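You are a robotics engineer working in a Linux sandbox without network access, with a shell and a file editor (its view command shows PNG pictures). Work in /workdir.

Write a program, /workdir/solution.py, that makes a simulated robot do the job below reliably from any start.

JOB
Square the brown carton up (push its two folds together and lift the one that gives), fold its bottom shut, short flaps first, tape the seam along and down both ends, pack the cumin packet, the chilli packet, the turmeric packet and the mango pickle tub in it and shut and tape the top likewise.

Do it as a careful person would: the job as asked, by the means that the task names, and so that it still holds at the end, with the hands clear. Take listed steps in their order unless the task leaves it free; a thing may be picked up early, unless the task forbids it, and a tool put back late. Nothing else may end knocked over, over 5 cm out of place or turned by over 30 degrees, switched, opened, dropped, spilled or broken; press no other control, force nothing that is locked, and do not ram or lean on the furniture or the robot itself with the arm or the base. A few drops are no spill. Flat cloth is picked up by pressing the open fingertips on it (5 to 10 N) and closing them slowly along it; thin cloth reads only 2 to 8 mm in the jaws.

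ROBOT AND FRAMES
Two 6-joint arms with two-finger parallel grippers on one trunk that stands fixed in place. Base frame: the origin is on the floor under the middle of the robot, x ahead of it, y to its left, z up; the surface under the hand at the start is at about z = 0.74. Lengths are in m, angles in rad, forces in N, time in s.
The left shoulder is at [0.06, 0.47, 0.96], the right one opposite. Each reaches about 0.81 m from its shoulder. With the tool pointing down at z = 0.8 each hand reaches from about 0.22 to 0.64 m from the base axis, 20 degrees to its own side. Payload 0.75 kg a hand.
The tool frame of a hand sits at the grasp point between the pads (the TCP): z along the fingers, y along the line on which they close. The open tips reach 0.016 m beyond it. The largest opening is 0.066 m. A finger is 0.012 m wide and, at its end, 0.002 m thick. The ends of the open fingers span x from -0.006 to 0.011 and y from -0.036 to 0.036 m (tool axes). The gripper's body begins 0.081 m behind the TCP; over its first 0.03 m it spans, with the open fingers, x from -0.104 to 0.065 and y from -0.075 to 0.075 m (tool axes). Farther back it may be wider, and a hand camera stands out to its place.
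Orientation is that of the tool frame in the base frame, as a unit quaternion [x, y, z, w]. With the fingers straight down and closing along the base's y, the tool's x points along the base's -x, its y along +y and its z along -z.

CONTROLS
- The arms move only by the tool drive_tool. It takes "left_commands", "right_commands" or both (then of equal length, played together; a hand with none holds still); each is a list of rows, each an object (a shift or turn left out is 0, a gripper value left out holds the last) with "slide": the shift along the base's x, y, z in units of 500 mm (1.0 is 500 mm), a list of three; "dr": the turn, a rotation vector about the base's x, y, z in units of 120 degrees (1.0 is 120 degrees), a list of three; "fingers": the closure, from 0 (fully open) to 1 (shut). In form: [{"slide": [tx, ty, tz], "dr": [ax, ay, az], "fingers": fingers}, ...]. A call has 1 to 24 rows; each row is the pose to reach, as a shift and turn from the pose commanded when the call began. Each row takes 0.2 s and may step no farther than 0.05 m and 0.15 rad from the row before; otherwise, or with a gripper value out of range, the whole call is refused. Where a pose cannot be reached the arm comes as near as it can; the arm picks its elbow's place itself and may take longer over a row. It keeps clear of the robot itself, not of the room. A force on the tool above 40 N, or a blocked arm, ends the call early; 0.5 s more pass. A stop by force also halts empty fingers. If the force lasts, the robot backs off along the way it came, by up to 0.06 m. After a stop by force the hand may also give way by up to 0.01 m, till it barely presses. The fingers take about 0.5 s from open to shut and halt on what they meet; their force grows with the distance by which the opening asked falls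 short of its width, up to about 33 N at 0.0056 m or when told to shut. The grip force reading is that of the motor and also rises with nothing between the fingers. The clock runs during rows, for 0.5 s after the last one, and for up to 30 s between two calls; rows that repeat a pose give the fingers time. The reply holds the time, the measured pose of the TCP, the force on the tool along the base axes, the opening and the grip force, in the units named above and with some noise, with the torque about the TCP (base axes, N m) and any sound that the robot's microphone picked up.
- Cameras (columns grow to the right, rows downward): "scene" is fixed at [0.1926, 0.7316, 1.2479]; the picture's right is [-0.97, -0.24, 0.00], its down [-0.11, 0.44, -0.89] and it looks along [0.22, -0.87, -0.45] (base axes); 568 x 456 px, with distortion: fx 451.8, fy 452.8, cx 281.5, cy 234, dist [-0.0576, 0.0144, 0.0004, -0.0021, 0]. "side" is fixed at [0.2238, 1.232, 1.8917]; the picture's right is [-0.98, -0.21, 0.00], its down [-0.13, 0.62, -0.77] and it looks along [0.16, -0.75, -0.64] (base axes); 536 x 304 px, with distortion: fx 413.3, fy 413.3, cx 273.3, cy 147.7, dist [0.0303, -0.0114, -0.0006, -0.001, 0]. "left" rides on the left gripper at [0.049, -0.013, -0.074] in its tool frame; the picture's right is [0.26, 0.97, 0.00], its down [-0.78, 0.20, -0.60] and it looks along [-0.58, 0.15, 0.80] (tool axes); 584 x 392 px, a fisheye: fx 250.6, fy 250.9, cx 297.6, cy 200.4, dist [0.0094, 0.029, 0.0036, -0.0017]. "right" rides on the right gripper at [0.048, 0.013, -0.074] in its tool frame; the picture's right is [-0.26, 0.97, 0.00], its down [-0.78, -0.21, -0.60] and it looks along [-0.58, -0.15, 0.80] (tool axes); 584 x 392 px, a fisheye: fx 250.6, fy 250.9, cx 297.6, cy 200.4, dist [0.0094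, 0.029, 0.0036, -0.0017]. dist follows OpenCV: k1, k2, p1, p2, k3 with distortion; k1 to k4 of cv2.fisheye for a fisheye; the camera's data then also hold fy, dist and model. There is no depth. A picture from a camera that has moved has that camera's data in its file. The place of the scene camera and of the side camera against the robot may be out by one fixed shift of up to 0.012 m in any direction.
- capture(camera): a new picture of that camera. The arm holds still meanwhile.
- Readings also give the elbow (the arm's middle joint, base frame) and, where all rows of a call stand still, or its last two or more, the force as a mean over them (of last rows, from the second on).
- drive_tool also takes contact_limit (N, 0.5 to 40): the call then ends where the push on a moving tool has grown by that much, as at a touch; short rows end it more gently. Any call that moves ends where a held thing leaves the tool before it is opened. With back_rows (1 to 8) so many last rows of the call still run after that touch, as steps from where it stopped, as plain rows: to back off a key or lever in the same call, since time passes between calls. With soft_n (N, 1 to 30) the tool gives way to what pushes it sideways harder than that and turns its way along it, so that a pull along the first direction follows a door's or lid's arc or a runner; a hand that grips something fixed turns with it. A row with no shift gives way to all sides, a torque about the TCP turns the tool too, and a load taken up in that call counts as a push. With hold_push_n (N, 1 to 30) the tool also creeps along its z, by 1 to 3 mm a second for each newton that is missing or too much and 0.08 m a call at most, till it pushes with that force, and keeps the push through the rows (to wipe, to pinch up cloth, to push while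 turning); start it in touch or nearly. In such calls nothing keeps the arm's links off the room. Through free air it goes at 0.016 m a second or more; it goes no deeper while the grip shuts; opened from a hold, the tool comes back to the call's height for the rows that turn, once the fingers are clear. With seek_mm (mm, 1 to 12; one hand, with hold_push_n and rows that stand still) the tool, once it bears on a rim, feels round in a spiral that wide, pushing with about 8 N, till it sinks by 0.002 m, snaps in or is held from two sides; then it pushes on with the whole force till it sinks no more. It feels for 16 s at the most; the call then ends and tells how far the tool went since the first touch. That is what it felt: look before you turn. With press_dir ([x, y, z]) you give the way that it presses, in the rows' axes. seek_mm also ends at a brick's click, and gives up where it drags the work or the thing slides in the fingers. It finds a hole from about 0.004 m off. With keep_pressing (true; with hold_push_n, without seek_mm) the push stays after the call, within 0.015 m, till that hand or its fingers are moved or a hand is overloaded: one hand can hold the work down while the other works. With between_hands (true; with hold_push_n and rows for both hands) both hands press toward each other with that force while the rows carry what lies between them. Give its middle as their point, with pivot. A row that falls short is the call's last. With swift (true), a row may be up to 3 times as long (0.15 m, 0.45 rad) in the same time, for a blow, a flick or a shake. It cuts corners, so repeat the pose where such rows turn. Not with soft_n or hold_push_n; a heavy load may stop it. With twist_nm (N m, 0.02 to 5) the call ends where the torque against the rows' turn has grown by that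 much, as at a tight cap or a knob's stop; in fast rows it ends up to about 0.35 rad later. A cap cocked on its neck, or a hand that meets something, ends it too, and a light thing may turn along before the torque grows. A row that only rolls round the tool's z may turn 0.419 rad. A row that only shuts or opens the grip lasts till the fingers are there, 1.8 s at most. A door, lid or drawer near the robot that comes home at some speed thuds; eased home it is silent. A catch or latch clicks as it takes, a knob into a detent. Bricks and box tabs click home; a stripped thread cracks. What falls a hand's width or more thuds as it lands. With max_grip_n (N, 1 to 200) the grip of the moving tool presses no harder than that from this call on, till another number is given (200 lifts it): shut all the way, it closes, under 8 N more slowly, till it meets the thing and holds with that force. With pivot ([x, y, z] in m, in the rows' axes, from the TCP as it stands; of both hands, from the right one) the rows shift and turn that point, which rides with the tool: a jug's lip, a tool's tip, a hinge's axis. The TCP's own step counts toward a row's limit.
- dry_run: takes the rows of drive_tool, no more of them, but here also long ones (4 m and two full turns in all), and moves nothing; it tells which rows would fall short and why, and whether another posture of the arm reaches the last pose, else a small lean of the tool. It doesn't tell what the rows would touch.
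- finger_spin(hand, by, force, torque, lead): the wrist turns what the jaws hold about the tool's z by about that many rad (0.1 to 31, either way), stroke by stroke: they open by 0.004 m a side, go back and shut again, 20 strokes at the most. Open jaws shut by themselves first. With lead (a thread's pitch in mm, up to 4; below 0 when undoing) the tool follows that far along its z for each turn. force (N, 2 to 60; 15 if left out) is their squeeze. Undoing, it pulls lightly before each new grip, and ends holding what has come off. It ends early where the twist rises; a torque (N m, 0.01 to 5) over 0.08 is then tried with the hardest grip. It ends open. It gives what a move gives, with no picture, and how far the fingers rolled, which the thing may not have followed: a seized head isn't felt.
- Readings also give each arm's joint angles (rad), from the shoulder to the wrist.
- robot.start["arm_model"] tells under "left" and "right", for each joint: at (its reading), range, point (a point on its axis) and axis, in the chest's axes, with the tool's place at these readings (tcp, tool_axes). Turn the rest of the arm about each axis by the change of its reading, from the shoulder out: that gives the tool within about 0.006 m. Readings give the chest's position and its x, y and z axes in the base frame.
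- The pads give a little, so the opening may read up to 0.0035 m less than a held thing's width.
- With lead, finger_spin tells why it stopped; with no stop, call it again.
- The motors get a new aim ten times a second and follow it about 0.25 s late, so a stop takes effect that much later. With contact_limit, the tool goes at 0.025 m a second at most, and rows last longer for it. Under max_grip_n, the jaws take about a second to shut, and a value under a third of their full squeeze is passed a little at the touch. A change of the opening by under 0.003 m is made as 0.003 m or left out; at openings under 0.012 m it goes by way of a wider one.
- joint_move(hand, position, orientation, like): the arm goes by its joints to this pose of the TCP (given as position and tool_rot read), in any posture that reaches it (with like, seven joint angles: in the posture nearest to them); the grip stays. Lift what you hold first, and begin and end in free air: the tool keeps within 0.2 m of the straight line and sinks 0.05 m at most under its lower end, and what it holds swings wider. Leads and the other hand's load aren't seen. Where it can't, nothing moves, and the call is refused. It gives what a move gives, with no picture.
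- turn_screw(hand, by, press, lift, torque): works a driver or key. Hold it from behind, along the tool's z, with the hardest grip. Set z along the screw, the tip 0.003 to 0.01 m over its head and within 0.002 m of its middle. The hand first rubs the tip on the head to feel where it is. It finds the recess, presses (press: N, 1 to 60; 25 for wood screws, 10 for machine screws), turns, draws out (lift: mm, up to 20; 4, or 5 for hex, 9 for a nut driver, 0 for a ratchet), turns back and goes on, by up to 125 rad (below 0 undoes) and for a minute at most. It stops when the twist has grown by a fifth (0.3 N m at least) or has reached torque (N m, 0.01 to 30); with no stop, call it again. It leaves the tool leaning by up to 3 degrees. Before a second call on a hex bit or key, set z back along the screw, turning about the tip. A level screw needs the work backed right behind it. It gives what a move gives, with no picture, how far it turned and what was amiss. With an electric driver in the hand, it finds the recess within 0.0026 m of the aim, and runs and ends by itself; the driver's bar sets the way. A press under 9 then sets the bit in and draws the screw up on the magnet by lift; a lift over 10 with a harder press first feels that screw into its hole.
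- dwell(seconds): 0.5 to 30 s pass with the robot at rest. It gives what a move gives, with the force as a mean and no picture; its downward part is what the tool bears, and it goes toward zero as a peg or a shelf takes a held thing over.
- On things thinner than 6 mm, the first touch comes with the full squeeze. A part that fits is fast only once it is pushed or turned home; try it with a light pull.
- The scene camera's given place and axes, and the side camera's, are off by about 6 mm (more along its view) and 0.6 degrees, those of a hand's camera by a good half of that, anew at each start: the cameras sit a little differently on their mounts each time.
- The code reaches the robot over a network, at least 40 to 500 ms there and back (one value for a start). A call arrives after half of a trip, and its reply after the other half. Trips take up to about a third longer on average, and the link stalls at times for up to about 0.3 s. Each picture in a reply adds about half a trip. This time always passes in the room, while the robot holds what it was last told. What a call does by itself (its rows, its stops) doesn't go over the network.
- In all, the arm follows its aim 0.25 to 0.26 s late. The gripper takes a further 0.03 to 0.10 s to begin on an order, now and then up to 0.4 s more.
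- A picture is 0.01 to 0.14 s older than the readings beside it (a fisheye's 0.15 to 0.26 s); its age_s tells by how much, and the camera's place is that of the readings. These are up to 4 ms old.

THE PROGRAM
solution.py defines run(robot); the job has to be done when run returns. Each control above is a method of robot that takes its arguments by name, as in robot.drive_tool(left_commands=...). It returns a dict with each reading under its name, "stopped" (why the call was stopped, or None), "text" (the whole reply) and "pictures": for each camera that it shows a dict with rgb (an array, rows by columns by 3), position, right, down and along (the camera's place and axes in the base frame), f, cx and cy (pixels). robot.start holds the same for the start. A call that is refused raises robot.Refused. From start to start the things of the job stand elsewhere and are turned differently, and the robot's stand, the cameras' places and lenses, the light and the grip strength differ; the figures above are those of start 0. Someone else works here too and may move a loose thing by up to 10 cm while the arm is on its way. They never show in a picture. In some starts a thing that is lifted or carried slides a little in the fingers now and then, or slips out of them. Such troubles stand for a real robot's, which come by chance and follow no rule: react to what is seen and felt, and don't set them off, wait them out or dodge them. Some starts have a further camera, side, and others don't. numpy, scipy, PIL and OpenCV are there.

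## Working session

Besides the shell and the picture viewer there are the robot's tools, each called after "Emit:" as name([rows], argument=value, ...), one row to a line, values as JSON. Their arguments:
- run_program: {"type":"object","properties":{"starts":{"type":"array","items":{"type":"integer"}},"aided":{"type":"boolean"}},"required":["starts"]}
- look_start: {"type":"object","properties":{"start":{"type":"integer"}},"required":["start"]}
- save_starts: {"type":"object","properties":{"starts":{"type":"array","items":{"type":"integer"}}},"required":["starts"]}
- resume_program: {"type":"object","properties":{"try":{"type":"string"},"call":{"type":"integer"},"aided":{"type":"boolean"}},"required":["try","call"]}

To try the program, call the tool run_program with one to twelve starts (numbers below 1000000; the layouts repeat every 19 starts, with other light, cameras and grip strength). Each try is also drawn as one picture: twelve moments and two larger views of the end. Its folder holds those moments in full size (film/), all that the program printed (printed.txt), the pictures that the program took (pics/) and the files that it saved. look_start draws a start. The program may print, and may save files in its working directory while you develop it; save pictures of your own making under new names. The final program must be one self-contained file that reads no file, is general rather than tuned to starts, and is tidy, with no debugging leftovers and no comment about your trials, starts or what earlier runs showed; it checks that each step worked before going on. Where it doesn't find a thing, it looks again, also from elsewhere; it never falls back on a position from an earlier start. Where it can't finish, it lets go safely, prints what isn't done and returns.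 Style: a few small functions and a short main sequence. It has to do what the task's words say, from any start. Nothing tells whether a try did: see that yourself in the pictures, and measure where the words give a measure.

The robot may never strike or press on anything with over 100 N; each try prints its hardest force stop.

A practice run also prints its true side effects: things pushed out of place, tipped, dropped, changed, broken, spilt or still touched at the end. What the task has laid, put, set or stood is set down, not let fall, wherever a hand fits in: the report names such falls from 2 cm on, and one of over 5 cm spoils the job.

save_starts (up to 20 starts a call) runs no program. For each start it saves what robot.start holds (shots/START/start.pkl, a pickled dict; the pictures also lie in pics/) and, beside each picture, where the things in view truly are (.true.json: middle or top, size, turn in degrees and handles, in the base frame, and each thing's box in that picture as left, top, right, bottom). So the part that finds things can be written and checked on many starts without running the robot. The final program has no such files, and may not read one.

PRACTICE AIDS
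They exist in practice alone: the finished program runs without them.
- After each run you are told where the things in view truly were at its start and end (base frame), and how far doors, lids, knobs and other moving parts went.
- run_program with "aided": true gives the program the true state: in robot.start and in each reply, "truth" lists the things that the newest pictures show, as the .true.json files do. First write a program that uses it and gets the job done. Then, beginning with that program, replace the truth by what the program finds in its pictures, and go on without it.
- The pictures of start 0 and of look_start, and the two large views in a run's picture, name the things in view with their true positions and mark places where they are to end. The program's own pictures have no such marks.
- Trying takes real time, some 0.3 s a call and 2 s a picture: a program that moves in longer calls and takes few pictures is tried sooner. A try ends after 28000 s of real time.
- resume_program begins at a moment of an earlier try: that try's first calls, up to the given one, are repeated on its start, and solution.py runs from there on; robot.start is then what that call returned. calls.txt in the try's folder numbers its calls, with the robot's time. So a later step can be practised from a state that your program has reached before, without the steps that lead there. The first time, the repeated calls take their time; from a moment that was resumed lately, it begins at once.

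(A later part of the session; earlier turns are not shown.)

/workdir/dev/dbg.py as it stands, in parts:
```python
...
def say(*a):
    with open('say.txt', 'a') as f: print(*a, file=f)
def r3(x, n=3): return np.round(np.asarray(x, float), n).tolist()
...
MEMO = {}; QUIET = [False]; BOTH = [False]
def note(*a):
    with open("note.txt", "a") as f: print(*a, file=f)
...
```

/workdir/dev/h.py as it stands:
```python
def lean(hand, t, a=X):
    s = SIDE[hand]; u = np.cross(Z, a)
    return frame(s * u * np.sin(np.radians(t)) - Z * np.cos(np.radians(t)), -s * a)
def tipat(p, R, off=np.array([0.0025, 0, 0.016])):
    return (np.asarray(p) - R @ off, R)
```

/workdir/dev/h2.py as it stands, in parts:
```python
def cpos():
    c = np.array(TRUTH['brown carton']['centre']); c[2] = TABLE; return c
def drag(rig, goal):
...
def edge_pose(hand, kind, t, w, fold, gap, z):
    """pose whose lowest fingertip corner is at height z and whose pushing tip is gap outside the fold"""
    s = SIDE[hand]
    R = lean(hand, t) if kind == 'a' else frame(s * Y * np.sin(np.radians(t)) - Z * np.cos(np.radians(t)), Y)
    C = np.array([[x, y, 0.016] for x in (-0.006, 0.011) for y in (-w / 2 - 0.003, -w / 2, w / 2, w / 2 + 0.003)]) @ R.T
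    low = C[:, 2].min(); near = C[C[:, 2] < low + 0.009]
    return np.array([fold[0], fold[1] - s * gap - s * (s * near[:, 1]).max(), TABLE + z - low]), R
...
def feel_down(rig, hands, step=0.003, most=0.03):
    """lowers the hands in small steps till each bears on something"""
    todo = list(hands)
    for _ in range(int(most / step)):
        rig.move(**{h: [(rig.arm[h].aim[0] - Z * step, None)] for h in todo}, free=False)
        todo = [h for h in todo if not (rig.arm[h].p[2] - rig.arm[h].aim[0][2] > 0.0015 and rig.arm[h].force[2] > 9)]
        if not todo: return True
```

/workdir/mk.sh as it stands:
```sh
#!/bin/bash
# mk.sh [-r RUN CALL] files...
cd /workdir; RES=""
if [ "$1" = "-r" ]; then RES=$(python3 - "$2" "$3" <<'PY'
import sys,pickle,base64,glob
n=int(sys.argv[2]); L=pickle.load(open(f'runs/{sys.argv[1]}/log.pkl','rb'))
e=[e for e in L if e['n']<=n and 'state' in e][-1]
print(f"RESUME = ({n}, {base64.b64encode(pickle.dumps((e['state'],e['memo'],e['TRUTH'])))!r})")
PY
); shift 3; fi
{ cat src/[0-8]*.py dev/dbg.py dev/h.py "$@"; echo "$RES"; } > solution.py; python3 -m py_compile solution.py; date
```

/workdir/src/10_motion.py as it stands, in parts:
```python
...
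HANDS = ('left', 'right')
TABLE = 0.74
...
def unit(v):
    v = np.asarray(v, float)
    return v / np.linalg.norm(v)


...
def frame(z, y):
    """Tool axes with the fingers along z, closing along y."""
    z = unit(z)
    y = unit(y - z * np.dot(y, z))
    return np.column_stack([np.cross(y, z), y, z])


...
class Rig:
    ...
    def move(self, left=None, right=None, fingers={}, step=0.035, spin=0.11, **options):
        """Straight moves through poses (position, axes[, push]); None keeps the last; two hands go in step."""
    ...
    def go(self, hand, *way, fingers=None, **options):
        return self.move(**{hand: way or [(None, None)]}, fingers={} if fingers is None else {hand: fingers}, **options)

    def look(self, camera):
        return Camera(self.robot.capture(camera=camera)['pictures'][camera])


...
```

Emit:
run_program(starts=[1,20,2,4], aided=true)

```text
start 1: the program ran to its end; ended at 87 s after 60 calls; force stops 0; side effects: none; picture: runs/019_start1/film.png
truly, at the start (base frame, m): brown carton middle [0.385, 0.07, 0.742], turned -90.0 degrees; cumin packet middle [0.585, 0.12, 0.758], turned -87.0 degrees; brown carton inside top [0.34, 0.07, 0.818], turned -90.0 degrees; chilli packet middle [0.585, 0.037, 0.758], turned -89.0 degrees; turmeric packet middle [0.585, -0.047, 0.758], turned -93.0 degrees; mango pickle tub middle [0.578, -0.144, 0.774], turned -76.0 degrees; brown carton back bottom flap middle [0.296, -0.08, 0.751], turned to 0.0 degrees (shut 90.0, open 0.0); brown carton back wall middle [0.385, -0.08, 0.751], turned to 178.0 degrees (shut 90.0, open 0.0); brown carton right bottom flap middle [0.3, -0.11, 0.744], turned to -0.0 degrees (shut 90.0, open 0.0); brown carton right wall middle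 [0.385, -0.11, 0.744], turned to 2.0 degrees (shut 90.0, open 0.0); brown carton back top flap middle [0.474, -0.08, 0.751], turned to 0.0 degrees (shut 90.0, open 0.0); blue tape gun middle [0.419, -0.267, 0.769], turned 0.0 degrees; brown carton front bottom flap middle [0.296, 0.07, 0.742], turned to 0.0 degrees (shut 90.0, open 0.0); brown carton left bottom flap middle [0.3, 0.1, 0.748], turned to 0.0 degrees (shut 90.0, open 0.0); brown carton left wall middle [0.385, 0.1, 0.748], turned to 2.0 degrees (shut 90.0, open 0.0); brown carton front top flap middle [0.474, 0.07, 0.742], turned to 0.0 degrees (shut 90.0, open 0.0)
truly, at the end (base frame, m): brown carton middle [0.337, 0.088, 0.742], turned -91.0 degrees; cumin packet middle [0.585, 0.12, 0.758], turned -87.0 degrees; brown carton inside top [0.293, 0.088, 0.818], turned -91.0 degrees; chilli packet middle [0.585, 0.037, 0.758], turned -89.0 degrees; turmeric packet middle [0.585, -0.047, 0.758], turned -93.0 degrees; mango pickle tub middle [0.578, -0.144, 0.774], turned -76.0 degrees; brown carton left wall middle [0.338, 0.118, 0.748], turned to 2.0 degrees (shut 90.0, open 0.0); brown carton right wall middle [0.334, -0.093, 0.744], turned to 2.0 degrees (shut 90.0, open 0.0); blue tape gun middle [0.419, -0.267, 0.769], turned 0.0 degrees; brown carton left bottom flap middle [0.253, 0.119, 0.748], turned to 0.0 degrees (shut 90.0, open 0.0); brown carton left top flap middle [0.423, 0.116, 0.748], turned to 0.0 degrees (shut 90.0, open 0.0); brown carton right top flap middle [0.419, -0.094, 0.744], turned to 0.0 degrees (shut 90.0, open 0.0); brown carton back wall middle [0.334, -0.062, 0.751], turned to 178.0 degrees (shut 90.0, open 0.0); brown carton right bottom flap middle [0.249, -0.091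, 0.744], turned to -0.0 degrees (shut 90.0, open 0.0); brown carton front bottom flap middle [0.248, 0.089, 0.742], turned to 0.1 degrees (shut 90.0, open 0.0); brown carton back top flap middle [0.423, -0.064, 0.751], turned to 0.0 degrees (shut 90.0, open 0.0)
truly, parts that move: brown carton back bottom flap turns from 90 (shut) to 0 (open) degrees: 0 at the start, 0 to 0 on the way, 0 at the end; brown carton back wall turns from 90 (shut) to 0 (open) degrees: 178 at the start, 173.2 to 178 on the way, 178 at the end; brown carton right bottom flap turns from 90 (shut) to 0 (open) degrees: -0 at the start, -0 to -0 on the way, -0 at the end; brown carton right wall turns from 90 (shut) to 0 (open) degrees: 2 at the start, 2 to 6.8 on the way, 2 at the end; brown carton back top flap turns from 90 (shut) to 0 (open) degrees: 0 at the start, 0 to 0 on the way, 0 at the end; brown carton front bottom flap turns from 90 (shut) to 0 (open) degrees: 0 at the start, 0 to 0.1 on the way, 0.1 at the end; brown carton left bottom flap turns from 90 (shut) to 0 (open) degrees: 0 at the start, 0 to 0 on the way, 0 at the end; brown carton left wall turns from 90 (shut) to 0 (open) degrees: 2 at the start, 2 to 6.8 on the way, 2 at the end

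start 20: the program ran to its end; ended at 75 s after 59 calls; force stops 0; side effects: none; picture: runs/019_start20/film.png
truly, at the start (base frame, m): brown carton middle [0.385, 0.07, 0.742], turned -90.0 degrees; cumin packet middle [0.585, 0.12, 0.758], turned -87.0 degrees; brown carton inside top [0.34, 0.07, 0.818], turned -90.0 degrees; chilli packet middle [0.585, 0.037, 0.758], turned -89.0 degrees; turmeric packet middle [0.585, -0.047, 0.758], turned -93.0 degrees; mango pickle tub middle [0.578, -0.144, 0.774], turned -76.0 degrees; brown carton back bottom flap middle [0.296, -0.08, 0.751], turned to 0.0 degrees (shut 90.0, open 0.0); brown carton left bottom flap middle [0.3, 0.1, 0.748], turned to 0.0 degrees (shut 90.0, open 0.0); brown carton back wall middle [0.385, -0.08, 0.751], turned to 178.0 degrees (shut 90.0, open 0.0); brown carton front bottom flap middle [0.296, 0.07, 0.742], turned to 0.0 degrees (shut 90.0, open 0.0); brown carton left wall middle [0.385, 0.1, 0.748], turned to 2.0 degrees (shut 90.0, open 0.0); brown carton back top flap middle [0.474, -0.08, 0.751], turned to 0.0 degrees (shut 90.0, open 0.0); brown carton left top flap middle [0.47, 0.1, 0.748], turned to 0.0 degrees (shut 90.0, open 0.0); blue tape gun middle [0.419, -0.267, 0.769], turned 0.0 degrees; brown carton front top flap middle [0.474, 0.07, 0.742], turned to 0.0 degrees (shut 90.0, open 0.0)
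truly, at the end (base frame, m): brown carton middle [0.34, 0.091, 0.742], turned -90.0 degrees; cumin packet middle [0.585, 0.12, 0.758], turned -87.0 degrees; brown carton inside top [0.295, 0.092, 0.818], turned -90.0 degrees; chilli packet middle [0.585, 0.037, 0.758], turned -89.0 degrees; turmeric packet middle [0.585, -0.047, 0.758], turned -93.0 degrees; mango pickle tub middle [0.578, -0.144, 0.774], turned -76.0 degrees; brown carton left wall middle [0.34, 0.122, 0.748], turned to 2.0 degrees (shut 90.0, open 0.0); brown carton right wall middle [0.339, -0.089, 0.744], turned to 2.0 degrees (shut 90.0, open 0.0); blue tape gun middle [0.419, -0.267, 0.769], turned 0.0 degrees; brown carton left bottom flap middle [0.255, 0.122, 0.748], turned to 0.0 degrees (shut 90.0, open 0.0); brown carton left top flap middle [0.425, 0.121, 0.748], turned to 0.0 degrees (shut 90.0, open 0.0); brown carton back wall middle [0.339, -0.059, 0.751], turned to 178.0 degrees (shut 90.0, open 0.0); brown carton right top flap middle [0.424, -0.089, 0.744], turned to -0.0 degrees (shut 90.0, open 0.0); brown carton right bottom flap middle [0.254, -0.088, 0.744], turned to 0.1 degrees (shut 90.0, open 0.0); brown carton front bottom flap middle [0.251, 0.092, 0.742], turned to 0.1 degrees (shut 90.0, open 0.0); brown carton front top flap middle [0.428, 0.091, 0.742], turned to 0.1 degrees (shut 90.0, open 0.0)
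truly, parts that move: brown carton back bottom flap turns from 90 (shut) to 0 (open) degrees: 0 at the start, 0 to 0 on the way, 0 at the end; brown carton left bottom flap turns from 90 (shut) to 0 (open) degrees: 0 at the start, 0 to 0 on the way, 0 at the end; brown carton back wall turns from 90 (shut) to 0 (open) degrees: 178 at the start, 170.9 to 178 on the way, 178 at the end; brown carton front bottom flap turns from 90 (shut) to 0 (open) degrees: 0 at the start, 0 to 0.1 on the way, 0.1 at the end; brown carton left wall turns from 90 (shut) to 0 (open) degrees: 2 at the start, 2 to 9.1 on the way, 2 at the end; brown carton back top flap turns from 90 (shut) to 0 (open) degrees: 0 at the start, 0 to 0 on the way, 0 at the end; brown carton left top flap turns from 90 (shut) to 0 (open) degrees: 0 at the start, 0 to 0 on the way, 0 at the end; brown carton front top flap turns from 90 (shut) to 0 (open) degrees: 0 at the start, 0 to 0.1 on the way, 0.1 at the end

start 2: the program ran to its end; ended at 64 s after 54 calls; force stops 0; side effects: none; picture: runs/019_start2/film.png
truly, at the start (base frame, m): brown carton middle [0.385, 0.12, 0.742], turned -90.0 degrees; cumin packet middle [0.584, 0.186, 0.758], turned 34.0 degrees; brown carton inside top [0.34, 0.12, 0.818], turned -90.0 degrees; chilli packet middle [0.585, 0.087, 0.758], turned -89.0 degrees; turmeric packet middle [0.568, 0.004, 0.758], turned -170.0 degrees; mango pickle tub middle [0.563, -0.098, 0.774], turned 163.0 degrees; brown carton back wall middle [0.385, -0.03, 0.751], turned to 178.0 degrees (shut 90.0, open 0.0); brown carton back bottom flap middle [0.296, -0.03, 0.751], turned to 0.0 degrees (shut 90.0, open 0.0); brown carton back top flap middle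 [0.474, -0.03, 0.751], turned to 0.0 degrees (shut 90.0, open 0.0); brown carton left bottom flap middle [0.3, 0.15, 0.748], turned to 0.0 degrees (shut 90.0, open 0.0); blue tape gun middle [0.419, -0.217, 0.769], turned 0.0 degrees; brown carton left wall middle [0.385, 0.15, 0.748], turned to 2.0 degrees (shut 90.0, open 0.0); brown carton front bottom flap middle [0.296, 0.12, 0.742], turned to 0.0 degrees (shut 90.0, open 0.0); brown carton left top flap middle [0.47, 0.15, 0.748], turned to 0.0 degrees (shut 90.0, open 0.0); brown carton front top flap middle [0.474, 0.12, 0.742], turned to 0.0 degrees (shut 90.0, open 0.0)
truly, at the end (base frame, m): brown carton middle [0.338, 0.119, 0.742], turned -86.0 degrees; cumin packet middle [0.584, 0.186, 0.758], turned 34.0 degrees; brown carton inside top [0.293, 0.116, 0.818], turned -86.0 degrees; chilli packet middle [0.585, 0.087, 0.758], turned -89.0 degrees; turmeric packet middle [0.568, 0.004, 0.758], turned -170.0 degrees; mango pickle tub middle [0.563, -0.098, 0.774], turned 163.0 degrees; brown carton right wall middle [0.35, -0.06, 0.744], turned to 2.0 degrees (shut 90.0, open 0.0); brown carton back wall middle [0.348, -0.03, 0.751], turned to 178.0 degrees (shut 90.0, open 0.0); brown carton right bottom flap middle [0.265, -0.066, 0.744], turned to 0.0 degrees (shut 90.0, open 0.0); brown carton left wall middle [0.336, 0.149, 0.748], turned to 2.0 degrees (shut 90.0, open 0.0); blue tape gun middle [0.419, -0.217, 0.769], turned 0.0 degrees; brown carton right top flap middle [0.435, -0.055, 0.744], turned to 0.1 degrees (shut 90.0, open 0.0); brown carton back bottom flap middle [0.259, -0.036, 0.751], turned to 0.0 degrees (shut 90.0, open 0.0); brown carton left top flap middle [0.421, 0.155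, 0.748], turned to 0.0 degrees (shut 90.0, open 0.0); brown carton left bottom flap middle [0.251, 0.144, 0.748], turned to 0.0 degrees (shut 90.0, open 0.0); brown carton back top flap middle [0.437, -0.024, 0.751], turned to 0.0 degrees (shut 90.0, open 0.0)
truly, parts that move: brown carton back wall turns from 90 (shut) to 0 (open) degrees: 178 at the start, 171.3 to 178 on the way, 178 at the end; brown carton back bottom flap turns from 90 (shut) to 0 (open) degrees: 0 at the start, 0 to 0 on the way, 0 at the end; brown carton back top flap turns from 90 (shut) to 0 (open) degrees: 0 at the start, 0 to 0 on the way, 0 at the end; brown carton left bottom flap turns from 90 (shut) to 0 (open) degrees: 0 at the start, 0 to 0 on the way, 0 at the end; brown carton left wall turns from 90 (shut) to 0 (open) degrees: 2 at the start, 2 to 8.8 on the way, 2 at the end; brown carton front bottom flap turns from 90 (shut) to 0 (open) degrees: 0 at the start, 0 to 0.1 on the way, 0.1 at the end; brown carton left top flap turns from 90 (shut) to 0 (open) degrees: 0 at the start, 0 to 0 on the way, 0 at the end; brown carton front top flap turns from 90 (shut) to 0 (open) degrees: 0 at the start, 0 to 0.1 on the way, 0.1 at the end

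start 4: the program ran to its end; ended at 98 s after 71 calls; force stops 0; side effects: none; picture: runs/019_start4/film.png
truly, at the start (base frame, m): brown carton middle [0.324, 0.039, 0.742], turned -80.0 degrees; cumin packet middle [0.566, 0.149, 0.758], turned -139.0 degrees; brown carton inside top [0.28, 0.032, 0.818], turned -80.0 degrees; chilli packet middle [0.566, 0.027, 0.758], turned -84.0 degrees; turmeric packet middle [0.535, -0.048, 0.758], turned -87.0 degrees; mango pickle tub middle [0.61, -0.126, 0.774], turned 177.0 degrees; brown carton back wall middle [0.349, -0.108, 0.751], turned to 178.0 degrees (shut 90.0, open 0.0); brown carton back bottom flap middle [0.261, -0.123, 0.751], turned to 0.0 degrees (shut 90.0, open 0.0); brown carton back top flap middle [0.437, -0.093, 0.751], turned to 0.0 degrees (shut 90.0, open 0.0); brown carton front bottom flap middle [0.236, 0.024, 0.742], turned to 0.0 degrees (shut 90.0, open 0.0); brown carton left wall middle [0.319, 0.069, 0.748], turned to 2.0 degrees (shut 90.0, open 0.0); brown carton left bottom flap middle [0.235, 0.055, 0.748], turned to 0.0 degrees (shut 90.0, open 0.0); brown carton front top flap middle [0.411, 0.054, 0.742], turned to 0.0 degrees (shut 90.0, open 0.0); blue tape gun middle [0.453, -0.262, 0.769], turned -3.0 degrees; brown carton left top flap middle [0.402, 0.083, 0.748], turned to 0.0 degrees (shut 90.0, open 0.0)
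truly, at the end (base frame, m): brown carton middle [0.339, 0.096, 0.742], turned -90.0 degrees; cumin packet middle [0.566, 0.149, 0.758], turned -139.0 degrees; brown carton inside top [0.294, 0.096, 0.818], turned -90.0 degrees; chilli packet middle [0.566, 0.027, 0.758], turned -84.0 degrees; turmeric packet middle [0.535, -0.048, 0.758], turned -87.0 degrees; mango pickle tub middle [0.61, -0.126, 0.774], turned 177.0 degrees; brown carton left wall middle [0.339, 0.126, 0.748], turned to 2.0 degrees (shut 90.0, open 0.0); brown carton right wall middle [0.339, -0.084, 0.744], turned to 2.0 degrees (shut 90.0, open 0.0); brown carton left top flap middle [0.424, 0.126, 0.748], turned to 0.1 degrees (shut 90.0, open 0.0); brown carton left bottom flap middle [0.254, 0.126, 0.748], turned to 0.1 degrees (shut 90.0, open 0.0); brown carton back wall middle [0.339, -0.054, 0.751], turned to 178.0 degrees (shut 90.0, open 0.0); brown carton right bottom flap middle [0.254, -0.084, 0.744], turned to 0.0 degrees (shut 90.0, open 0.0); brown carton right top flap middle [0.424, -0.084, 0.744], turned to 0.1 degrees (shut 90.0, open 0.0); blue tape gun middle [0.453, -0.262, 0.769], turned -3.0 degrees; brown carton front top flap middle [0.428, 0.096, 0.742], turned to 0.1 degrees (shut 90.0, open 0.0); brown carton front bottom flap middle [0.25, 0.096, 0.742], turned to 0.3 degrees (shut 90.0, open 0.0)
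truly, parts that move: brown carton back wall turns from 90 (shut) to 0 (open) degrees: 178 at the start, 172.6 to 178 on the way, 178 at the end; brown carton back bottom flap turns from 90 (shut) to 0 (open) degrees: 0 at the start, 0 to 0.1 on the way, 0.1 at the end; brown carton back top flap turns from 90 (shut) to 0 (open) degrees: 0 at the start, 0 to 0.1 on the way, 0.1 at the end; brown carton front bottom flap turns from 90 (shut) to 0 (open) degrees: 0 at the start, 0 to 0.3 on the way, 0.3 at the end; brown carton left wall turns from 90 (shut) to 0 (open) degrees: 2 at the start, 2 to 7.4 on the way, 2 at the end; brown carton left bottom flap turns from 90 (shut) to 0 (open) degrees: 0 at the start, 0 to 0.1 on the way, 0.1 at the end; brown carton front top flap turns from 90 (shut) to 0 (open) degrees: 0 at the start, 0 to 0.1 on the way, 0.1 at the end; brown carton left top flap turns from 90 (shut) to 0 (open) degrees: 0 at the start, 0 to 0.1 on the way, 0.1 at the end
```

```bash
cd /workdir; for r in runs/019*; do echo $r; cat $r/note.txt; done
```

```text
runs/019_start1
('u', 45, 0.0) ('a', 31, 0.0) 0.0008 tl -0.4 0.0 tr 2.3 z1 0.3 mv 11 15N/0mm/2/0 16N/15mm/7/0 OPEN
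('u', 38, 0.0) ('a', 28, 0.0) 0.0008 tl 0.0 -0.1 tr 2.2 z1 0.4 mv 10 16N/-0mm/2/0 16N/14mm/6/0 OPEN
('u', 45, 0.0) ('a', 12, 0.0) 0.002 tl -0.6 0.2 tr 1.3 z1 0.2 mv 9 17N/0mm/2/1 18N/13mm/2/1 22N/18mm/2/2 28N/20mm/2/2 
runs/019_start2
('u', 45, 0.0) ('a', 31, 0.0) 0.0008 tl -4.2 0.0 tr 0.4 z1 0.2 mv 4 17N/0mm/2/0 18N/14mm/6/0 OPEN
('u', 38, 0.0) ('a', 28, 0.0) 0.0008 tl 3.2 0.1 tr 0.5 z1 0.3 mv 2 16N/0mm/2/0 19N/16mm/2/2 20N/21mm/2/3 24N/21mm/9/0 OPEN
('u', 45, 0.0) ('a', 12, 0.0) 0.002 tl -3.9 0.9 tr 0.8 z1 0.4 mv 2 12N/0mm/2/1 1N/21mm/2/1 
runs/019_start20
('u', 45, 0.0) ('a', 31, 0.0) 0.0008 tl -0.5 0.0 tr 2.3 z1 0.4 mv 11 19N/-0mm/2/0 20N/14mm/6/0 OPEN
('u', 38, 0.0) ('a', 28, 0.0) 0.0008 tl -0.2 -0.1 tr 2.1 z1 0.2 mv 0 14N/1mm/2/0 13N/16mm/2/2 18N/22mm/9/0 OPEN
('u', 45, 0.0) ('a', 12, 0.0) 0.002 tl -0.3 -0.1 tr 1.5 z1 0.0 mv 9 16N/0mm/2/1 16N/15mm/2/1 22N/19mm/2/2 26N/19mm/2/2 
runs/019_start4
('u', 45, 0.0) ('a', 31, 0.0) 0.0008 tl 0.5 0.2 tr 3.4 z1 -0.5 mv 18 16N/-0mm/2/0 16N/13mm/6/0 OPEN
('u', 38, 0.0) ('a', 28, 0.0) 0.0008 tl -0.2 0.1 tr 2.4 z1 -0.7 mv 18 12N/0mm/2/0 17N/14mm/6/0 OPEN
('u', 45, 0.0) ('a', 12, 0.0) 0.002 tl 0.6 0.0 tr -0.7 z1 0.2 mv 18 16N/1mm/2/1 17N/14mm/2/2 19N/20mm/7/1 OPEN
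```

```bash
cd /workdir; cat > dev/s1.py <<'EOF'
def fold_at(alpha):
    a = np.radians(alpha)
    return np.array([0, -0.15 * np.cos(a), 0.15 * np.sin(a)])
def arc_push(alpha, force):
    d = Y * 0.21 - fold_at(alpha)
    return unit(d) * force
def open_up(rig):
    gy = TRUTH['blue tape gun']['centre'][1]
    QUIET[0] = True; drag(rig, np.array([0.335, gy + 0.35, TABLE])); BOTH[0] = True
    c = cpos(); l, r = rig.arm['left'], rig.arm['right']
    L = lambda gap, z: [edge_pose('left', 'u', 45, 0, c + Y * 0.105, gap, z)]
    Rr = lambda gap, z: [edge_pose('right', 'a', 31, 0, c - Y * 0.255, gap, z)]
    rig.move(L(0.008, 0.04), Rr(0.010, 0.05), fingers={'left': 1, 'right': 1})
    rig.move(L(0.008, 0.009), Rr(0.010, 0.009), step=0.015)
    feel_down(rig, HANDS)
    z = r.p[2] - Rr(0, 0)[0][0][2] + 0.001
    rig.move(None, Rr(0.010, z + 0.001), free=False)
    rig.go('right', *Rr(0.006, z), step=0.004)
    for k in range(8):
        rig.go('right', (r.aim[0] + Y * 0.008 + Z * (Rr(0, z)[0][0][2] - r.p[2]) * 0.6, None), free=False, step=0.004)
        if r.aim[0][1] - r.p[1] > 0.007: break
    hinge = r.p - fold_at(2); QUIET[0] = False
    rig.move([(None, None, -Y * 10)], [(r.p, None, Y * 15)], free=False)
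    for al, f in ((10, 20), (20, 18), (35, 15), (50, 14)):
        rig.move([(None, None, -Y * f * 0.7)], [(hinge + fold_at(al), None, arc_push(al, f))], free=False, step=0.008)
    MEMO['hinge'] = hinge; MEMO['stop'] = l.aim[:2]
    return hinge
EOF
cat > dev/e11.py <<'EOF'
def trial(rig):
    hinge = open_up(rig); l, r = rig.arm['left'], rig.arm['right']
    down = np.array([0, np.sin(np.radians(22)), -np.cos(np.radians(22))])
    for al in (65, 80, 90):
        rig.move([(None, None, -Y * 7)], [(hinge + fold_at(al), None, arc_push(al, 12))], free=False, step=0.012)
    rig.move([(None, None)], [(hinge + fold_at(92), None, down * 14)], free=False, step=0.012)
    rig.go('left', (l.aim[0] + Y * 0.02 + Z * 0.015, None), (l.aim[0] + Y * 0.10 + Z * 0.06, None), (np.array([0.33, 0.40, 1.0]), frame(-Z, Y)), free=False)
    BOTH[0] = False
    for top in (125, 140, 155):
        for al in range(105, top + 1, 10) if top == 125 else (top - 15, top):
            rig.go('right', (hinge + fold_at(al), None, down * 9), free=False, step=0.012)
        rig.go('right', *[(hinge + fold_at(al), None, down * 9 * max(0, 1 - (top - al) / 45)) for al in range(top - 10, top - 61, -10)], free=False, step=0.012)
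        rig.go('right', (hinge + fold_at(top - 60) * 1.15 - Y * 0.015, None), free=False, step=0.012)
        note(top, TRUTH['left wall']['now'])
        if top < 155:
            al = int(TRUTH['left wall']['now'])
            rig.go('right', *[(hinge + fold_at(a), None, down * 9 * min(1, (a - al) / 30)) for a in range(al, top, 10)], free=False, step=0.012)
    rig.look('scene')
EOF
./mk.sh dev/h2.py dev/s1.py dev/e11.py
```

```text
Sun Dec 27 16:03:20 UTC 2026
```

Emit:
run_program(starts=[1,4], aided=true)

```text
start 1: the program ran to its end; ended at 82 s after 43 calls; force stops 0; side effects: none; picture: runs/020_start1/film.png
truly, at the start (base frame, m): brown carton middle [0.385, 0.07, 0.742], turned -90.0 degrees; cumin packet middle [0.585, 0.12, 0.758], turned -87.0 degrees; brown carton inside top [0.34, 0.07, 0.818], turned -90.0 degrees; chilli packet middle [0.585, 0.037, 0.758], turned -89.0 degrees; turmeric packet middle [0.585, -0.047, 0.758], turned -93.0 degrees; mango pickle tub middle [0.578, -0.144, 0.774], turned -76.0 degrees; brown carton back bottom flap middle [0.296, -0.08, 0.751], turned to 0.0 degrees (shut 90.0, open 0.0); brown carton back wall middle [0.385, -0.08, 0.751], turned to 178.0 degrees (shut 90.0, open 0.0); brown carton right bottom flap middle [0.3, -0.11, 0.744], turned to -0.0 degrees (shut 90.0, open 0.0); brown carton right wall middle [0.385, -0.11, 0.744], turned to 2.0 degrees (shut 90.0, open 0.0); brown carton back top flap middle [0.474, -0.08, 0.751], turned to 0.0 degrees (shut 90.0, open 0.0); blue tape gun middle [0.419, -0.267, 0.769], turned 0.0 degrees; brown carton front bottom flap middle [0.296, 0.07, 0.742], turned to 0.0 degrees (shut 90.0, open 0.0); brown carton left bottom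 flap middle [0.3, 0.1, 0.748], turned to 0.0 degrees (shut 90.0, open 0.0); brown carton left wall middle [0.385, 0.1, 0.748], turned to 2.0 degrees (shut 90.0, open 0.0); brown carton front top flap middle [0.474, 0.07, 0.742], turned to 0.0 degrees (shut 90.0, open 0.0)
truly, at the end (base frame, m): cumin packet middle [0.585, 0.12, 0.758], turned -87.0 degrees; brown carton inside top [0.296, 0.682, 0.065], turned 90.0 degrees; chilli packet middle [0.585, 0.037, 0.758], turned -89.0 degrees; turmeric packet middle [0.585, -0.047, 0.758], turned -93.0 degrees; mango pickle tub middle [0.578, -0.144, 0.774], turned -76.0 degrees; blue tape gun middle [0.419, -0.267, 0.769], turned 0.0 degrees
truly, parts that move: brown carton back bottom flap turns from 90 (shut) to 0 (open) degrees: 0 at the start, 0 to 0 on the way, 0 at the end; brown carton back wall turns from 90 (shut) to 0 (open) degrees: 178 at the start, 53.7 to 178 on the way, 104.8 at the end; brown carton right bottom flap turns from 90 (shut) to 0 (open) degrees: -0 at the start, -0 to -0 on the way, -0 at the end; brown carton right wall turns from 90 (shut) to 0 (open) degrees: 2 at the start, 2 to 126.3 on the way, 75.2 at the end; brown carton back top flap turns from 90 (shut) to 0 (open) degrees: 0 at the start, 0 to 0 on the way, 0 at the end; brown carton front bottom flap turns from 90 (shut) to 0 (open) degrees: 0 at the start, 0 to 0.1 on the way, 0.1 at the end; brown carton left bottom flap turns from 90 (shut) to 0 (open) degrees: 0 at the start, 0 to 0 on the way, 0 at the end; brown carton left wall turns from 90 (shut) to 0 (open) degrees: 2 at the start, 2 to 126.3 on the way, 75.2 at the end

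start 4: the program ran to its end; ended at 84 s after 50 calls; force stops 0; side effects: none; picture: runs/020_start4/film.png
truly, at the start (base frame, m): brown carton middle [0.324, 0.039, 0.742], turned -80.0 degrees; cumin packet middle [0.566, 0.149, 0.758], turned -139.0 degrees; brown carton inside top [0.28, 0.032, 0.818], turned -80.0 degrees; chilli packet middle [0.566, 0.027, 0.758], turned -84.0 degrees; turmeric packet middle [0.535, -0.048, 0.758], turned -87.0 degrees; mango pickle tub middle [0.61, -0.126, 0.774], turned 177.0 degrees; brown carton back wall middle [0.349, -0.108, 0.751], turned to 178.0 degrees (shut 90.0, open 0.0); brown carton back bottom flap middle [0.261, -0.123, 0.751], turned to 0.0 degrees (shut 90.0, open 0.0); brown carton back top flap middle [0.437, -0.093, 0.751], turned to 0.0 degrees (shut 90.0, open 0.0); brown carton front bottom flap middle [0.236, 0.024, 0.742], turned to 0.0 degrees (shut 90.0, open 0.0); brown carton left wall middle [0.319, 0.069, 0.748], turned to 2.0 degrees (shut 90.0, open 0.0); brown carton left bottom flap middle [0.235, 0.055, 0.748], turned to 0.0 degrees (shut 90.0, open 0.0); brown carton front top flap middle [0.411, 0.054, 0.742], turned to 0.0 degrees (shut 90.0, open 0.0); blue tape gun middle [0.453, -0.262, 0.769], turned -3.0 degrees; brown carton left top flap middle [0.402, 0.083, 0.748], turned to 0.0 degrees (shut 90.0, open 0.0)
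truly, at the end (base frame, m): brown carton middle [0.19, 0.666, 0.141], turned 114.0 degrees; cumin packet middle [0.566, 0.149, 0.758], turned -139.0 degrees; brown carton inside top [0.149, 0.648, 0.064], turned 114.0 degrees; chilli packet middle [0.566, 0.027, 0.758], turned -84.0 degrees; turmeric packet middle [0.535, -0.048, 0.758], turned -87.0 degrees; mango pickle tub middle [0.61, -0.126, 0.774], turned 177.0 degrees; blue tape gun middle [0.453, -0.262, 0.769], turned -3.0 degrees
truly, parts that move: brown carton back wall turns from 90 (shut) to 0 (open) degrees: 178 at the start, 50.6 to 178 on the way, 90.8 at the end; brown carton back bottom flap turns from 90 (shut) to 0 (open) degrees: 0 at the start, 0 to 0 on the way, 0 at the end; brown carton back top flap turns from 90 (shut) to 0 (open) degrees: 0 at the start, 0 to 0 on the way, 0 at the end; brown carton front bottom flap turns from 90 (shut) to 0 (open) degrees: 0 at the start, 0 to 0.1 on the way, 0.1 at the end; brown carton left wall turns from 90 (shut) to 0 (open) degrees: 2 at the start, 2 to 129.4 on the way, 89.2 at the end; brown carton left bottom flap turns from 90 (shut) to 0 (open) degrees: 0 at the start, 0 to 0 on the way, 0 at the end; brown carton front top flap turns from 90 (shut) to 0 (open) degrees: 0 at the start, 0 to 0.1 on the way, 0.1 at the end; brown carton left top flap turns from 90 (shut) to 0 (open) degrees: 0 at the start, 0 to 0 on the way, 0 at the end
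```

```bash
cd /workdir; for r in runs/020*; do echo $r; cat $r/note.txt; done; cut -c1-200 runs/020_start1/say.txt
```

```text
runs/020_start1
125 68.4
140 68.4
155 75.2
runs/020_start4
125 73.8
140 89.2
155 89.2
#18 28s L [0.339,0.209,0.75] e[7,5,3] 1d F[-4,17,8] o0 R [0.348,-0.17,0.762] e[-3,0,0] 1d F[-8,-20,6] o0 C [0.341, 0.095, 0.742] -89 0 lw=2.0 
#19 29s L [0.339,0.209,0.75] e[8,5,2] 1d F[-2,20,8] o0 R [0.348,-0.168,0.783] e[-3,0,-1] 1d F[-2,-22,-7] o0 C [0.341, 0.094, 0.742] -90 0 lw=8.5 
#20 31s L [0.339,0.209,0.75] e[8,5,2] 1d F[1,19,8] o0 R [0.348,-0.161,0.808] e[-1,-0,0] 2d F[-0,-20,-2] o0 C [0.341, 0.094, 0.742] -90 0 lw=18.7 
#21 32s L [0.339,0.209,0.75] e[8,5,2] 1d F[-0,17,7] o0 R [0.348,-0.143,0.843] e[0,2,5] 1d F[-1,-18,3] o0 C [0.341, 0.094, 0.742] -90 0 lw=36.0 
#22 34s L [0.339,0.209,0.75] e[8,5,2] 1d F[-0,14,6] o0 R [0.348,-0.116,0.872] e[-3,9,11] 2d F[-1,-12,5] o0 C [0.341, 0.094, 0.742] -90 0 lw=54.8 
#23 36s L [0.339,0.209,0.75] e[8,4,2] 1d F[-2,12,7] o0 R [0.348,-0.083,0.893] e[-3,9,9] 2d F[-4,-13,10] o0 C [0.341, 0.094, 0.743] -90 0 lw=70.0 
#24 38s L [0.339,0.209,0.75] e[7,4,2] 1d F[-1,12,6] o0 R [0.348,-0.046,0.904] e[-4,10,7] 2d F[-2,-10,8] o0 C [0.341, 0.093, 0.743] -90 1 lw=85.7 
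#25 39s L [0.339,0.209,0.75] e[7,3,3] 1d F[-1,11,5] o0 R [0.348,-0.02,0.907] e[-6,8,6] 2d F[-5,-14,9] o0 C [0.34, 0.092, 0.743] -90 1 lw=95.6 
#26 40s L [0.339,0.209,0.75] e[8,5,3] 1d F[-0,6,5] o0 R [0.348,-0.015,0.907] e[-5,5,6] 1d F[-7,-14,16] o0 C [0.34, 0.092, 0.743] -90 1 lw=96.6 
#27 44s L [0.33,0.4,1] e[-1,0,2] 0d F[1,1,-5] o0 R [0.348,-0.015,0.907] e[-5,9,5] 1d F[-2,-4,14] o0 C [0.34, 0.092, 0.742] -90 0 lw=97.3 
#28 45s R [0.348,0.019,0.902] e[-5,8,3] 1d F[-4,-6,8] o0 C [0.34, 0.092, 0.742] -90 0 lw=110.1 
#29 46s R [0.348,0.044,0.893] e[-7,-0,-13] 2d F[-7,-12,2] o0 C [0.34, 0.101, 0.742] -90 0 lw=117.6 
#30 48s R [0.348,0.066,0.88] e[-6,-1,-12] 2d F[-7,-14,1] o0 C [0.34, 0.107, 0.742] -90 0 lw=126.3 
#31 52s R [0.348,-0.083,0.893] e[-0,-0,2] 1d F[8,8,-2] o0 C [0.34, 0.123, 0.742] -90 0 lw=68.4 
#32 54s R [0.348,-0.108,0.913] e[-2,-1,0] 1d F[6,7,-3] o0 C [0.34, 0.123, 0.742] -90 0 lw=68.4 
#33 58s R [0.348,0.051,0.889] e[-1,12,21] 3d F[-3,-6,15] o0 C [0.341, 0.152, 0.742] -90 0 lw=100.8 
#34 60s R [0.348,0.066,0.88] e[-9,-0,-15] 2d F[-6,-12,2] o0 C [0.34, 0.167, 0.742] -90 0 lw=100.4 
#35 61s R [0.348,0.095,0.853] e[-10,-1,-15] 2d F[-9,-15,1] o0 C [0.34, 0.202, 0.746] -91 16 lw=83.9 
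#36 66s R [0.348,-0.046,0.904] e[-0,0,1] 1d F[7,11,-3] o0 C [0.34, 0.202, 0.742] -91 0 lw=68.4 
#37 67s R [0.348,-0.065,0.927] e[-2,1,1] 1d F[8,9,-2] o0 C [0.34, 0.202, 0.742] -91 0 lw=68.4 
#38 73s R [0.348,0.092,0.857] e[-10,-0,-15] 2d F[-9,-15,1] o0 C [0.34, 0.212, 0.743] -90 11 lw=75.6 
#39 74s R [0.348,0.095,0.853] e[-11,-1,-15] 2d F[-8,-15,1] o0 C [0.34, 0.212, 0.743] -90 13 lw=75.6 
#40 75s R [0.348,0.116,0.82] e[-10,-1,-16] 2d F[-9,-16,3] o0 C [0.34, 0.301, 0.577] -89 65 lw=75.2 
#41 80s R [0.348,-0.007,0.906] e[-1,0,-0] 1d F[9,11,-2] o0 C [0.341, 0.682, 0.142] 90 180  heard: thud
#42 81s R [0.348,-0.02,0.929] e[-2,-1,-1] 1d F[8,10,-3] o0 C [0.341, 0.682, 0.142] 90 180  
```

```bash
cd /workdir; cat >> dev/s1.py <<'EOF'
def vee(hinge, alpha, out=0.0, w=0.036):
    """right hand astride the fold; hinge is the lower right crease"""
    a, t = np.radians(alpha), np.radians(min(50, 90 - alpha / 2))
    R = frame(Y * np.sin(t) - Z * np.cos(t), Y)
    reach = min((w * np.sin(a + t) - 0.0035 * (1 + np.cos(a))) / np.sin(a), 0.035)
    tip = hinge + fold_at(alpha) + Y * reach + Z * 0.0035
    return tip - R @ [0.0025, w / 2, 0.016 + out], R
def square(rig, top=147):
    hinge = open_up(rig); l, r = rig.arm['left'], rig.arm['right']; R0 = r.aim[1]
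    rig.move([(None, None, -Y * 4)], [(hinge + fold_at(al), None, arc_push(al, 7)) for al in (60, 70, 80, 92)], free=False, step=0.014)
    rig.move([(None, None)], [(hinge + fold_at(al), None, arc_push(al, 4)) for al in (80, 68, 56, 44)] + [(hinge + fold_at(30) * 1.12, None)], free=False, step=0.016)
    B = hinge + R0 @ [-0.005, 0, 0.016]; MEMO['B'] = B; say('B', r3(B), r3(cpos() + [0, -0.105, 0.0035]))
    rig.go('right', (r.aim[0] + [0, -0.03, 0.05], None), vee(B, 36, 0.06), fingers=1 - 0.036 / 0.066)
    rig.go('right', vee(B, 36, 0.02), vee(B, 40, 0.0), free=False, step=0.015)
    rig.move([(None, None, -Y * 3)], [(*vee(B, al), arc_push(al, 6)) for al in (50, 60, 70, 80, 88)], free=False, step=0.014)
    rig.move([(None, None)], [(*vee(B, 90), Y * 3 - Z * 12)], free=False, step=0.014)
    rig.go('left', (l.aim[0] + Y * 0.02 + Z * 0.015, None), (l.aim[0] + Y * 0.10 + Z * 0.06, None), (np.array([0.33, 0.38, 1.0]), frame(-Z, Y)), free=False)
    BOTH[0] = False
    rig.go('right', *[(*vee(B, al), Y * 2 - Z * f) for al, f in ((100, 12), (110, 10), (120, 8))], free=False, step=0.012)
    overbend(rig, B, top)
def overbend(rig, B, top):
    rig.go('right', *[(*vee(B, al), -Z * 5) for al in np.linspace(128, top, 3)], free=False, step=0.012)
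    peak = TRUTH['left wall']['now']
    rig.go('right', *[(*vee(B, al, out), -Z * f) for al, out, f in ((135, 0, 4), (120, 0, 3), (108, 0.002, 2), (98, 0.006, 0), (90, 0.015, 0), (88, 0.05, 0))], free=False, step=0.016)
    note(top, peak, TRUTH['left wall']['now'], r3(cpos()))
EOF
cat > dev/e11.py <<'EOF'
def trial(rig):
    square(rig)
    rig.look('scene')
EOF
./mk.sh dev/h2.py dev/s1.py dev/e11.py
```

```text
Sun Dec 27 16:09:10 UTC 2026
```

Emit:
run_program(starts=[1,4], aided=true)

```text
start 1: the program ran to its end; ended at 60 s after 31 calls; force stops 0; side effects: none; picture: runs/021_start1/film.png
truly, at the start (base frame, m): brown carton middle [0.385, 0.07, 0.742], turned -90.0 degrees; cumin packet middle [0.585, 0.12, 0.758], turned -87.0 degrees; brown carton inside top [0.34, 0.07, 0.818], turned -90.0 degrees; chilli packet middle [0.585, 0.037, 0.758], turned -89.0 degrees; turmeric packet middle [0.585, -0.047, 0.758], turned -93.0 degrees; mango pickle tub middle [0.578, -0.144, 0.774], turned -76.0 degrees; brown carton back bottom flap middle [0.296, -0.08, 0.751], turned to 0.0 degrees (shut 90.0, open 0.0); brown carton back wall middle [0.385, -0.08, 0.751], turned to 178.0 degrees (shut 90.0, open 0.0); brown carton right bottom flap middle [0.3, -0.11, 0.744], turned to -0.0 degrees (shut 90.0, open 0.0); brown carton right wall middle [0.385, -0.11, 0.744], turned to 2.0 degrees (shut 90.0, open 0.0); brown carton back top flap middle [0.474, -0.08, 0.751], turned to 0.0 degrees (shut 90.0, open 0.0); blue tape gun middle [0.419, -0.267, 0.769], turned 0.0 degrees; brown carton front bottom flap middle [0.296, 0.07, 0.742], turned to 0.0 degrees (shut 90.0, open 0.0); brown carton left bottom flap middle [0.3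, 0.1, 0.748], turned to 0.0 degrees (shut 90.0, open 0.0); brown carton left wall middle [0.385, 0.1, 0.748], turned to 2.0 degrees (shut 90.0, open 0.0); brown carton front top flap middle [0.474, 0.07, 0.742], turned to 0.0 degrees (shut 90.0, open 0.0)
truly, at the end (base frame, m): brown carton middle [0.344, 0.074, 0.742], turned -87.0 degrees; cumin packet middle [0.585, 0.12, 0.758], turned -87.0 degrees; brown carton inside top [0.299, 0.072, 0.818], turned -87.0 degrees; chilli packet middle [0.585, 0.037, 0.758], turned -89.0 degrees; turmeric packet middle [0.585, -0.047, 0.758], turned -93.0 degrees; mango pickle tub middle [0.578, -0.144, 0.774], turned -76.0 degrees; brown carton right wall middle [0.35, -0.043, 0.818], turned to 81.8 degrees (shut 90.0, open 0.0); brown carton back wall middle [0.345, 0.053, 0.894], turned to 98.2 degrees (shut 90.0, open 0.0); brown carton right bottom flap middle [0.265, -0.047, 0.817], turned to -0.0 degrees (shut 90.0, open 0.0); brown carton back bottom flap middle [0.256, 0.049, 0.894], turned to 0.0 degrees (shut 90.0, open 0.0); brown carton right top flap middle [0.435, -0.039, 0.817], turned to -0.0 degrees (shut 90.0, open 0.0); brown carton back top flap middle [0.434, 0.058, 0.894], turned to 0.0 degrees (shut 90.0, open 0.0); brown carton front bottom flap middle [0.255, 0.07, 0.742], turned to 0.6 degrees (shut 90.0, open 0.0); brown carton front top flap middle [0.433, 0.079, 0.742], turned to 0.0 degrees (shut 90.0, open 0.0); brown carton left wall middle [0.339, 0.17, 0.818], turned to 81.8 degrees (shut 90.0, open 0.0); brown carton left bottom flap middle [0.254, 0.166, 0.818], turned to 0.0 degrees (shut 90.0, open 0.0)
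truly, parts that move: brown carton back bottom flap turns from 90 (shut) to 0 (open) degrees: 0 at the start, 0 to 0 on the way, 0 at the end; brown carton back wall turns from 90 (shut) to 0 (open) degrees: 178 at the start, 45 to 178 on the way, 98.2 at the end; brown carton right bottom flap turns from 90 (shut) to 0 (open) degrees: -0 at the start, -0 to -0 on the way, -0 at the end; brown carton right wall turns from 90 (shut) to 0 (open) degrees: 2 at the start, 2 to 135 on the way, 81.8 at the end; brown carton back top flap turns from 90 (shut) to 0 (open) degrees: 0 at the start, 0 to 0 on the way, 0 at the end; brown carton front bottom flap turns from 90 (shut) to 0 (open) degrees: 0 at the start, 0 to 0.6 on the way, 0.6 at the end; brown carton left bottom flap turns from 90 (shut) to 0 (open) degrees: 0 at the start, 0 to 0 on the way, 0 at the end; brown carton left wall turns from 90 (shut) to 0 (open) degrees: 2 at the start, 2 to 135 on the way, 81.8 at the end

start 4: the program ran to its end; ended at 61 s after 37 calls; force stops 0; side effects: parcel right is still touched; parcel back is still touched; picture: runs/021_start4/film.png
truly, at the start (base frame, m): brown carton middle [0.324, 0.039, 0.742], turned -80.0 degrees; cumin packet middle [0.566, 0.149, 0.758], turned -139.0 degrees; brown carton inside top [0.28, 0.032, 0.818], turned -80.0 degrees; chilli packet middle [0.566, 0.027, 0.758], turned -84.0 degrees; turmeric packet middle [0.535, -0.048, 0.758], turned -87.0 degrees; mango pickle tub middle [0.61, -0.126, 0.774], turned 177.0 degrees; brown carton back wall middle [0.349, -0.108, 0.751], turned to 178.0 degrees (shut 90.0, open 0.0); brown carton back bottom flap middle [0.261, -0.123, 0.751], turned to 0.0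 degrees (shut 90.0, open 0.0); brown carton back top flap middle [0.437, -0.093, 0.751], turned to 0.0 degrees (shut 90.0, open 0.0); brown carton front bottom flap middle [0.236, 0.024, 0.742], turned to 0.0 degrees (shut 90.0, open 0.0); brown carton left wall middle [0.319, 0.069, 0.748], turned to 2.0 degrees (shut 90.0, open 0.0); brown carton left bottom flap middle [0.235, 0.055, 0.748], turned to 0.0 degrees (shut 90.0, open 0.0); brown carton front top flap middle [0.411, 0.054, 0.742], turned to 0.0 degrees (shut 90.0, open 0.0); blue tape gun middle [0.453, -0.262, 0.769], turned -3.0 degrees; brown carton left top flap middle [0.402, 0.083, 0.748], turned to 0.0 degrees (shut 90.0, open 0.0)
truly, at the end (base frame, m): brown carton middle [0.338, 0.098, 0.742], turned -90.0 degrees; cumin packet middle [0.566, 0.149, 0.758], turned -139.0 degrees; brown carton inside top [0.294, 0.098, 0.818], turned -90.0 degrees; chilli packet middle [0.566, 0.027, 0.758], turned -84.0 degrees; turmeric packet middle [0.535, -0.048, 0.758], turned -87.0 degrees; mango pickle tub middle [0.61, -0.126, 0.774], turned 177.0 degrees; brown carton right wall middle [0.339, 0.014, 0.816], turned to 107.1 degrees (shut 90.0, open 0.0); brown carton back wall middle [0.338, 0.143, 0.889], turned to 72.9 degrees (shut 90.0, open 0.0); brown carton right top flap middle [0.424, 0.014, 0.816], turned to -0.0 degrees (shut 90.0, open 0.0); brown carton right bottom flap middle [0.254, 0.013, 0.816], turned to -0.0 degrees (shut 90.0, open 0.0); brown carton back top flap middle [0.427, 0.143, 0.889], turned to 0.0 degrees (shut 90.0, open 0.0); brown carton back bottom flap middle [0.249, 0.142, 0.889], turned to 0.0 degrees (shut 90.0, open 0.0); brown carton front top flap middle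 [0.427, 0.099, 0.742], turned to 0.7 degrees (shut 90.0, open 0.0); brown carton front bottom flap middle [0.25, 0.097, 0.742], turned to 0.3 degrees (shut 90.0, open 0.0); brown carton left wall middle [0.337, 0.227, 0.815], turned to 107.1 degrees (shut 90.0, open 0.0); brown carton left top flap middle [0.422, 0.228, 0.815], turned to 0.0 degrees (shut 90.0, open 0.0)
truly, parts that move: brown carton back wall turns from 90 (shut) to 0 (open) degrees: 178 at the start, 72.9 to 178 on the way, 72.9 at the end; brown carton back bottom flap turns from 90 (shut) to 0 (open) degrees: 0 at the start, 0 to 0 on the way, 0 at the end; brown carton back top flap turns from 90 (shut) to 0 (open) degrees: 0 at the start, 0 to 0 on the way, 0 at the end; brown carton front bottom flap turns from 90 (shut) to 0 (open) degrees: 0 at the start, 0 to 0.4 on the way, 0.3 at the end; brown carton left wall turns from 90 (shut) to 0 (open) degrees: 2 at the start, 2 to 107.1 on the way, 107.1 at the end; brown carton left bottom flap turns from 90 (shut) to 0 (open) degrees: 0 at the start, 0 to 0 on the way, 0 at the end; brown carton front top flap turns from 90 (shut) to 0 (open) degrees: 0 at the start, 0 to 0.7 on the way, 0.7 at the end; brown carton left top flap turns from 90 (shut) to 0 (open) degrees: 0 at the start, 0 to 0 on the way, 0 at the end
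].command(*pose) for pose in path] for hand, path in paths.items()}
                    ~~~~~~~~~~~~~~~~~~~~~~^^^^^^^
  File "solution.py", line 145, in command
    raise Failed(f'the {self.hand} hand cannot reach {np.round(p, 3)}')
<run_path>.Failed: the right hand cannot reach [0.345 0.127 0.844]
```

```bash
cd /workdir; for r in runs/021*; do echo $r; cat $r/note.txt; done; tail -n +6 runs/021_start1/say.txt | sed 's/L \[[^R]*R/R/' | cut -c1-200
```

```text
runs/021_start1
147 135.0 82.0 [0.344, 0.074, 0.74]
runs/021_start4
#21 34s R [0.343,-0.027,0.907] e[1,4,6] 1d F[-3,-9,6] o0 C [0.342, 0.087, 0.743] -90 1 lw=92.9 
#22 38s R [0.343,-0.178,0.841] e[-2,-1,2] 1d F[8,5,-4] o0 C [0.342, 0.087, 0.742] -91 0 lw=34.6 
B [0.343, -0.02, 0.746] [0.342, -0.018, 0.743]
#23 42s R [0.346,-0.176,0.872] e[-1,-1,-1] 1d F[1,-1,4] o36 C [0.342, 0.087, 0.742] -91 0 lw=34.6 
#24 44s R [0.346,-0.124,0.842] e[1,-0,-0] 1d F[-5,-5,3] o36 C [0.342, 0.087, 0.742] -91 0 lw=34.9 
#25 46s R [0.346,-0.027,0.897] e[0,4,5] 1d F[-5,-9,6] o37 C [0.344, 0.087, 0.743] -89 1 lw=88.8 
#26 48s R [0.346,-0.022,0.898] e[1,5,4] 1d F[-4,-7,13] o38 C [0.344, 0.087, 0.742] -89 0 lw=91.4 
#27 51s R [0.346,-0.022,0.898] e[1,6,4] 1d F[-3,-6,13] o38 C [0.344, 0.087, 0.742] -89 0 lw=91.2 
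#28 54s R [0.346,0.05,0.884] e[-3,-4,6] 4d F[1,3,2] o36 C [0.344, 0.087, 0.742] -89 0 lw=117.7 stopped in row 8 (right hand): the held thing left the tool; the commanded pose is now the measured one
#29 56s R [0.346,0.102,0.841] e[6,5,26] 3d F[-8,-17,18] o35 C [0.356, 0.111, 0.742] -89 0 lw=135.0 
#30 60s R [0.346,-0.063,0.932] e[1,0,-0] 0d F[8,8,-2] o35 C [0.344, 0.074, 0.742] -87 0 lw=82.0 cat: runs/021_start4/note.txt: No such file or directory
```

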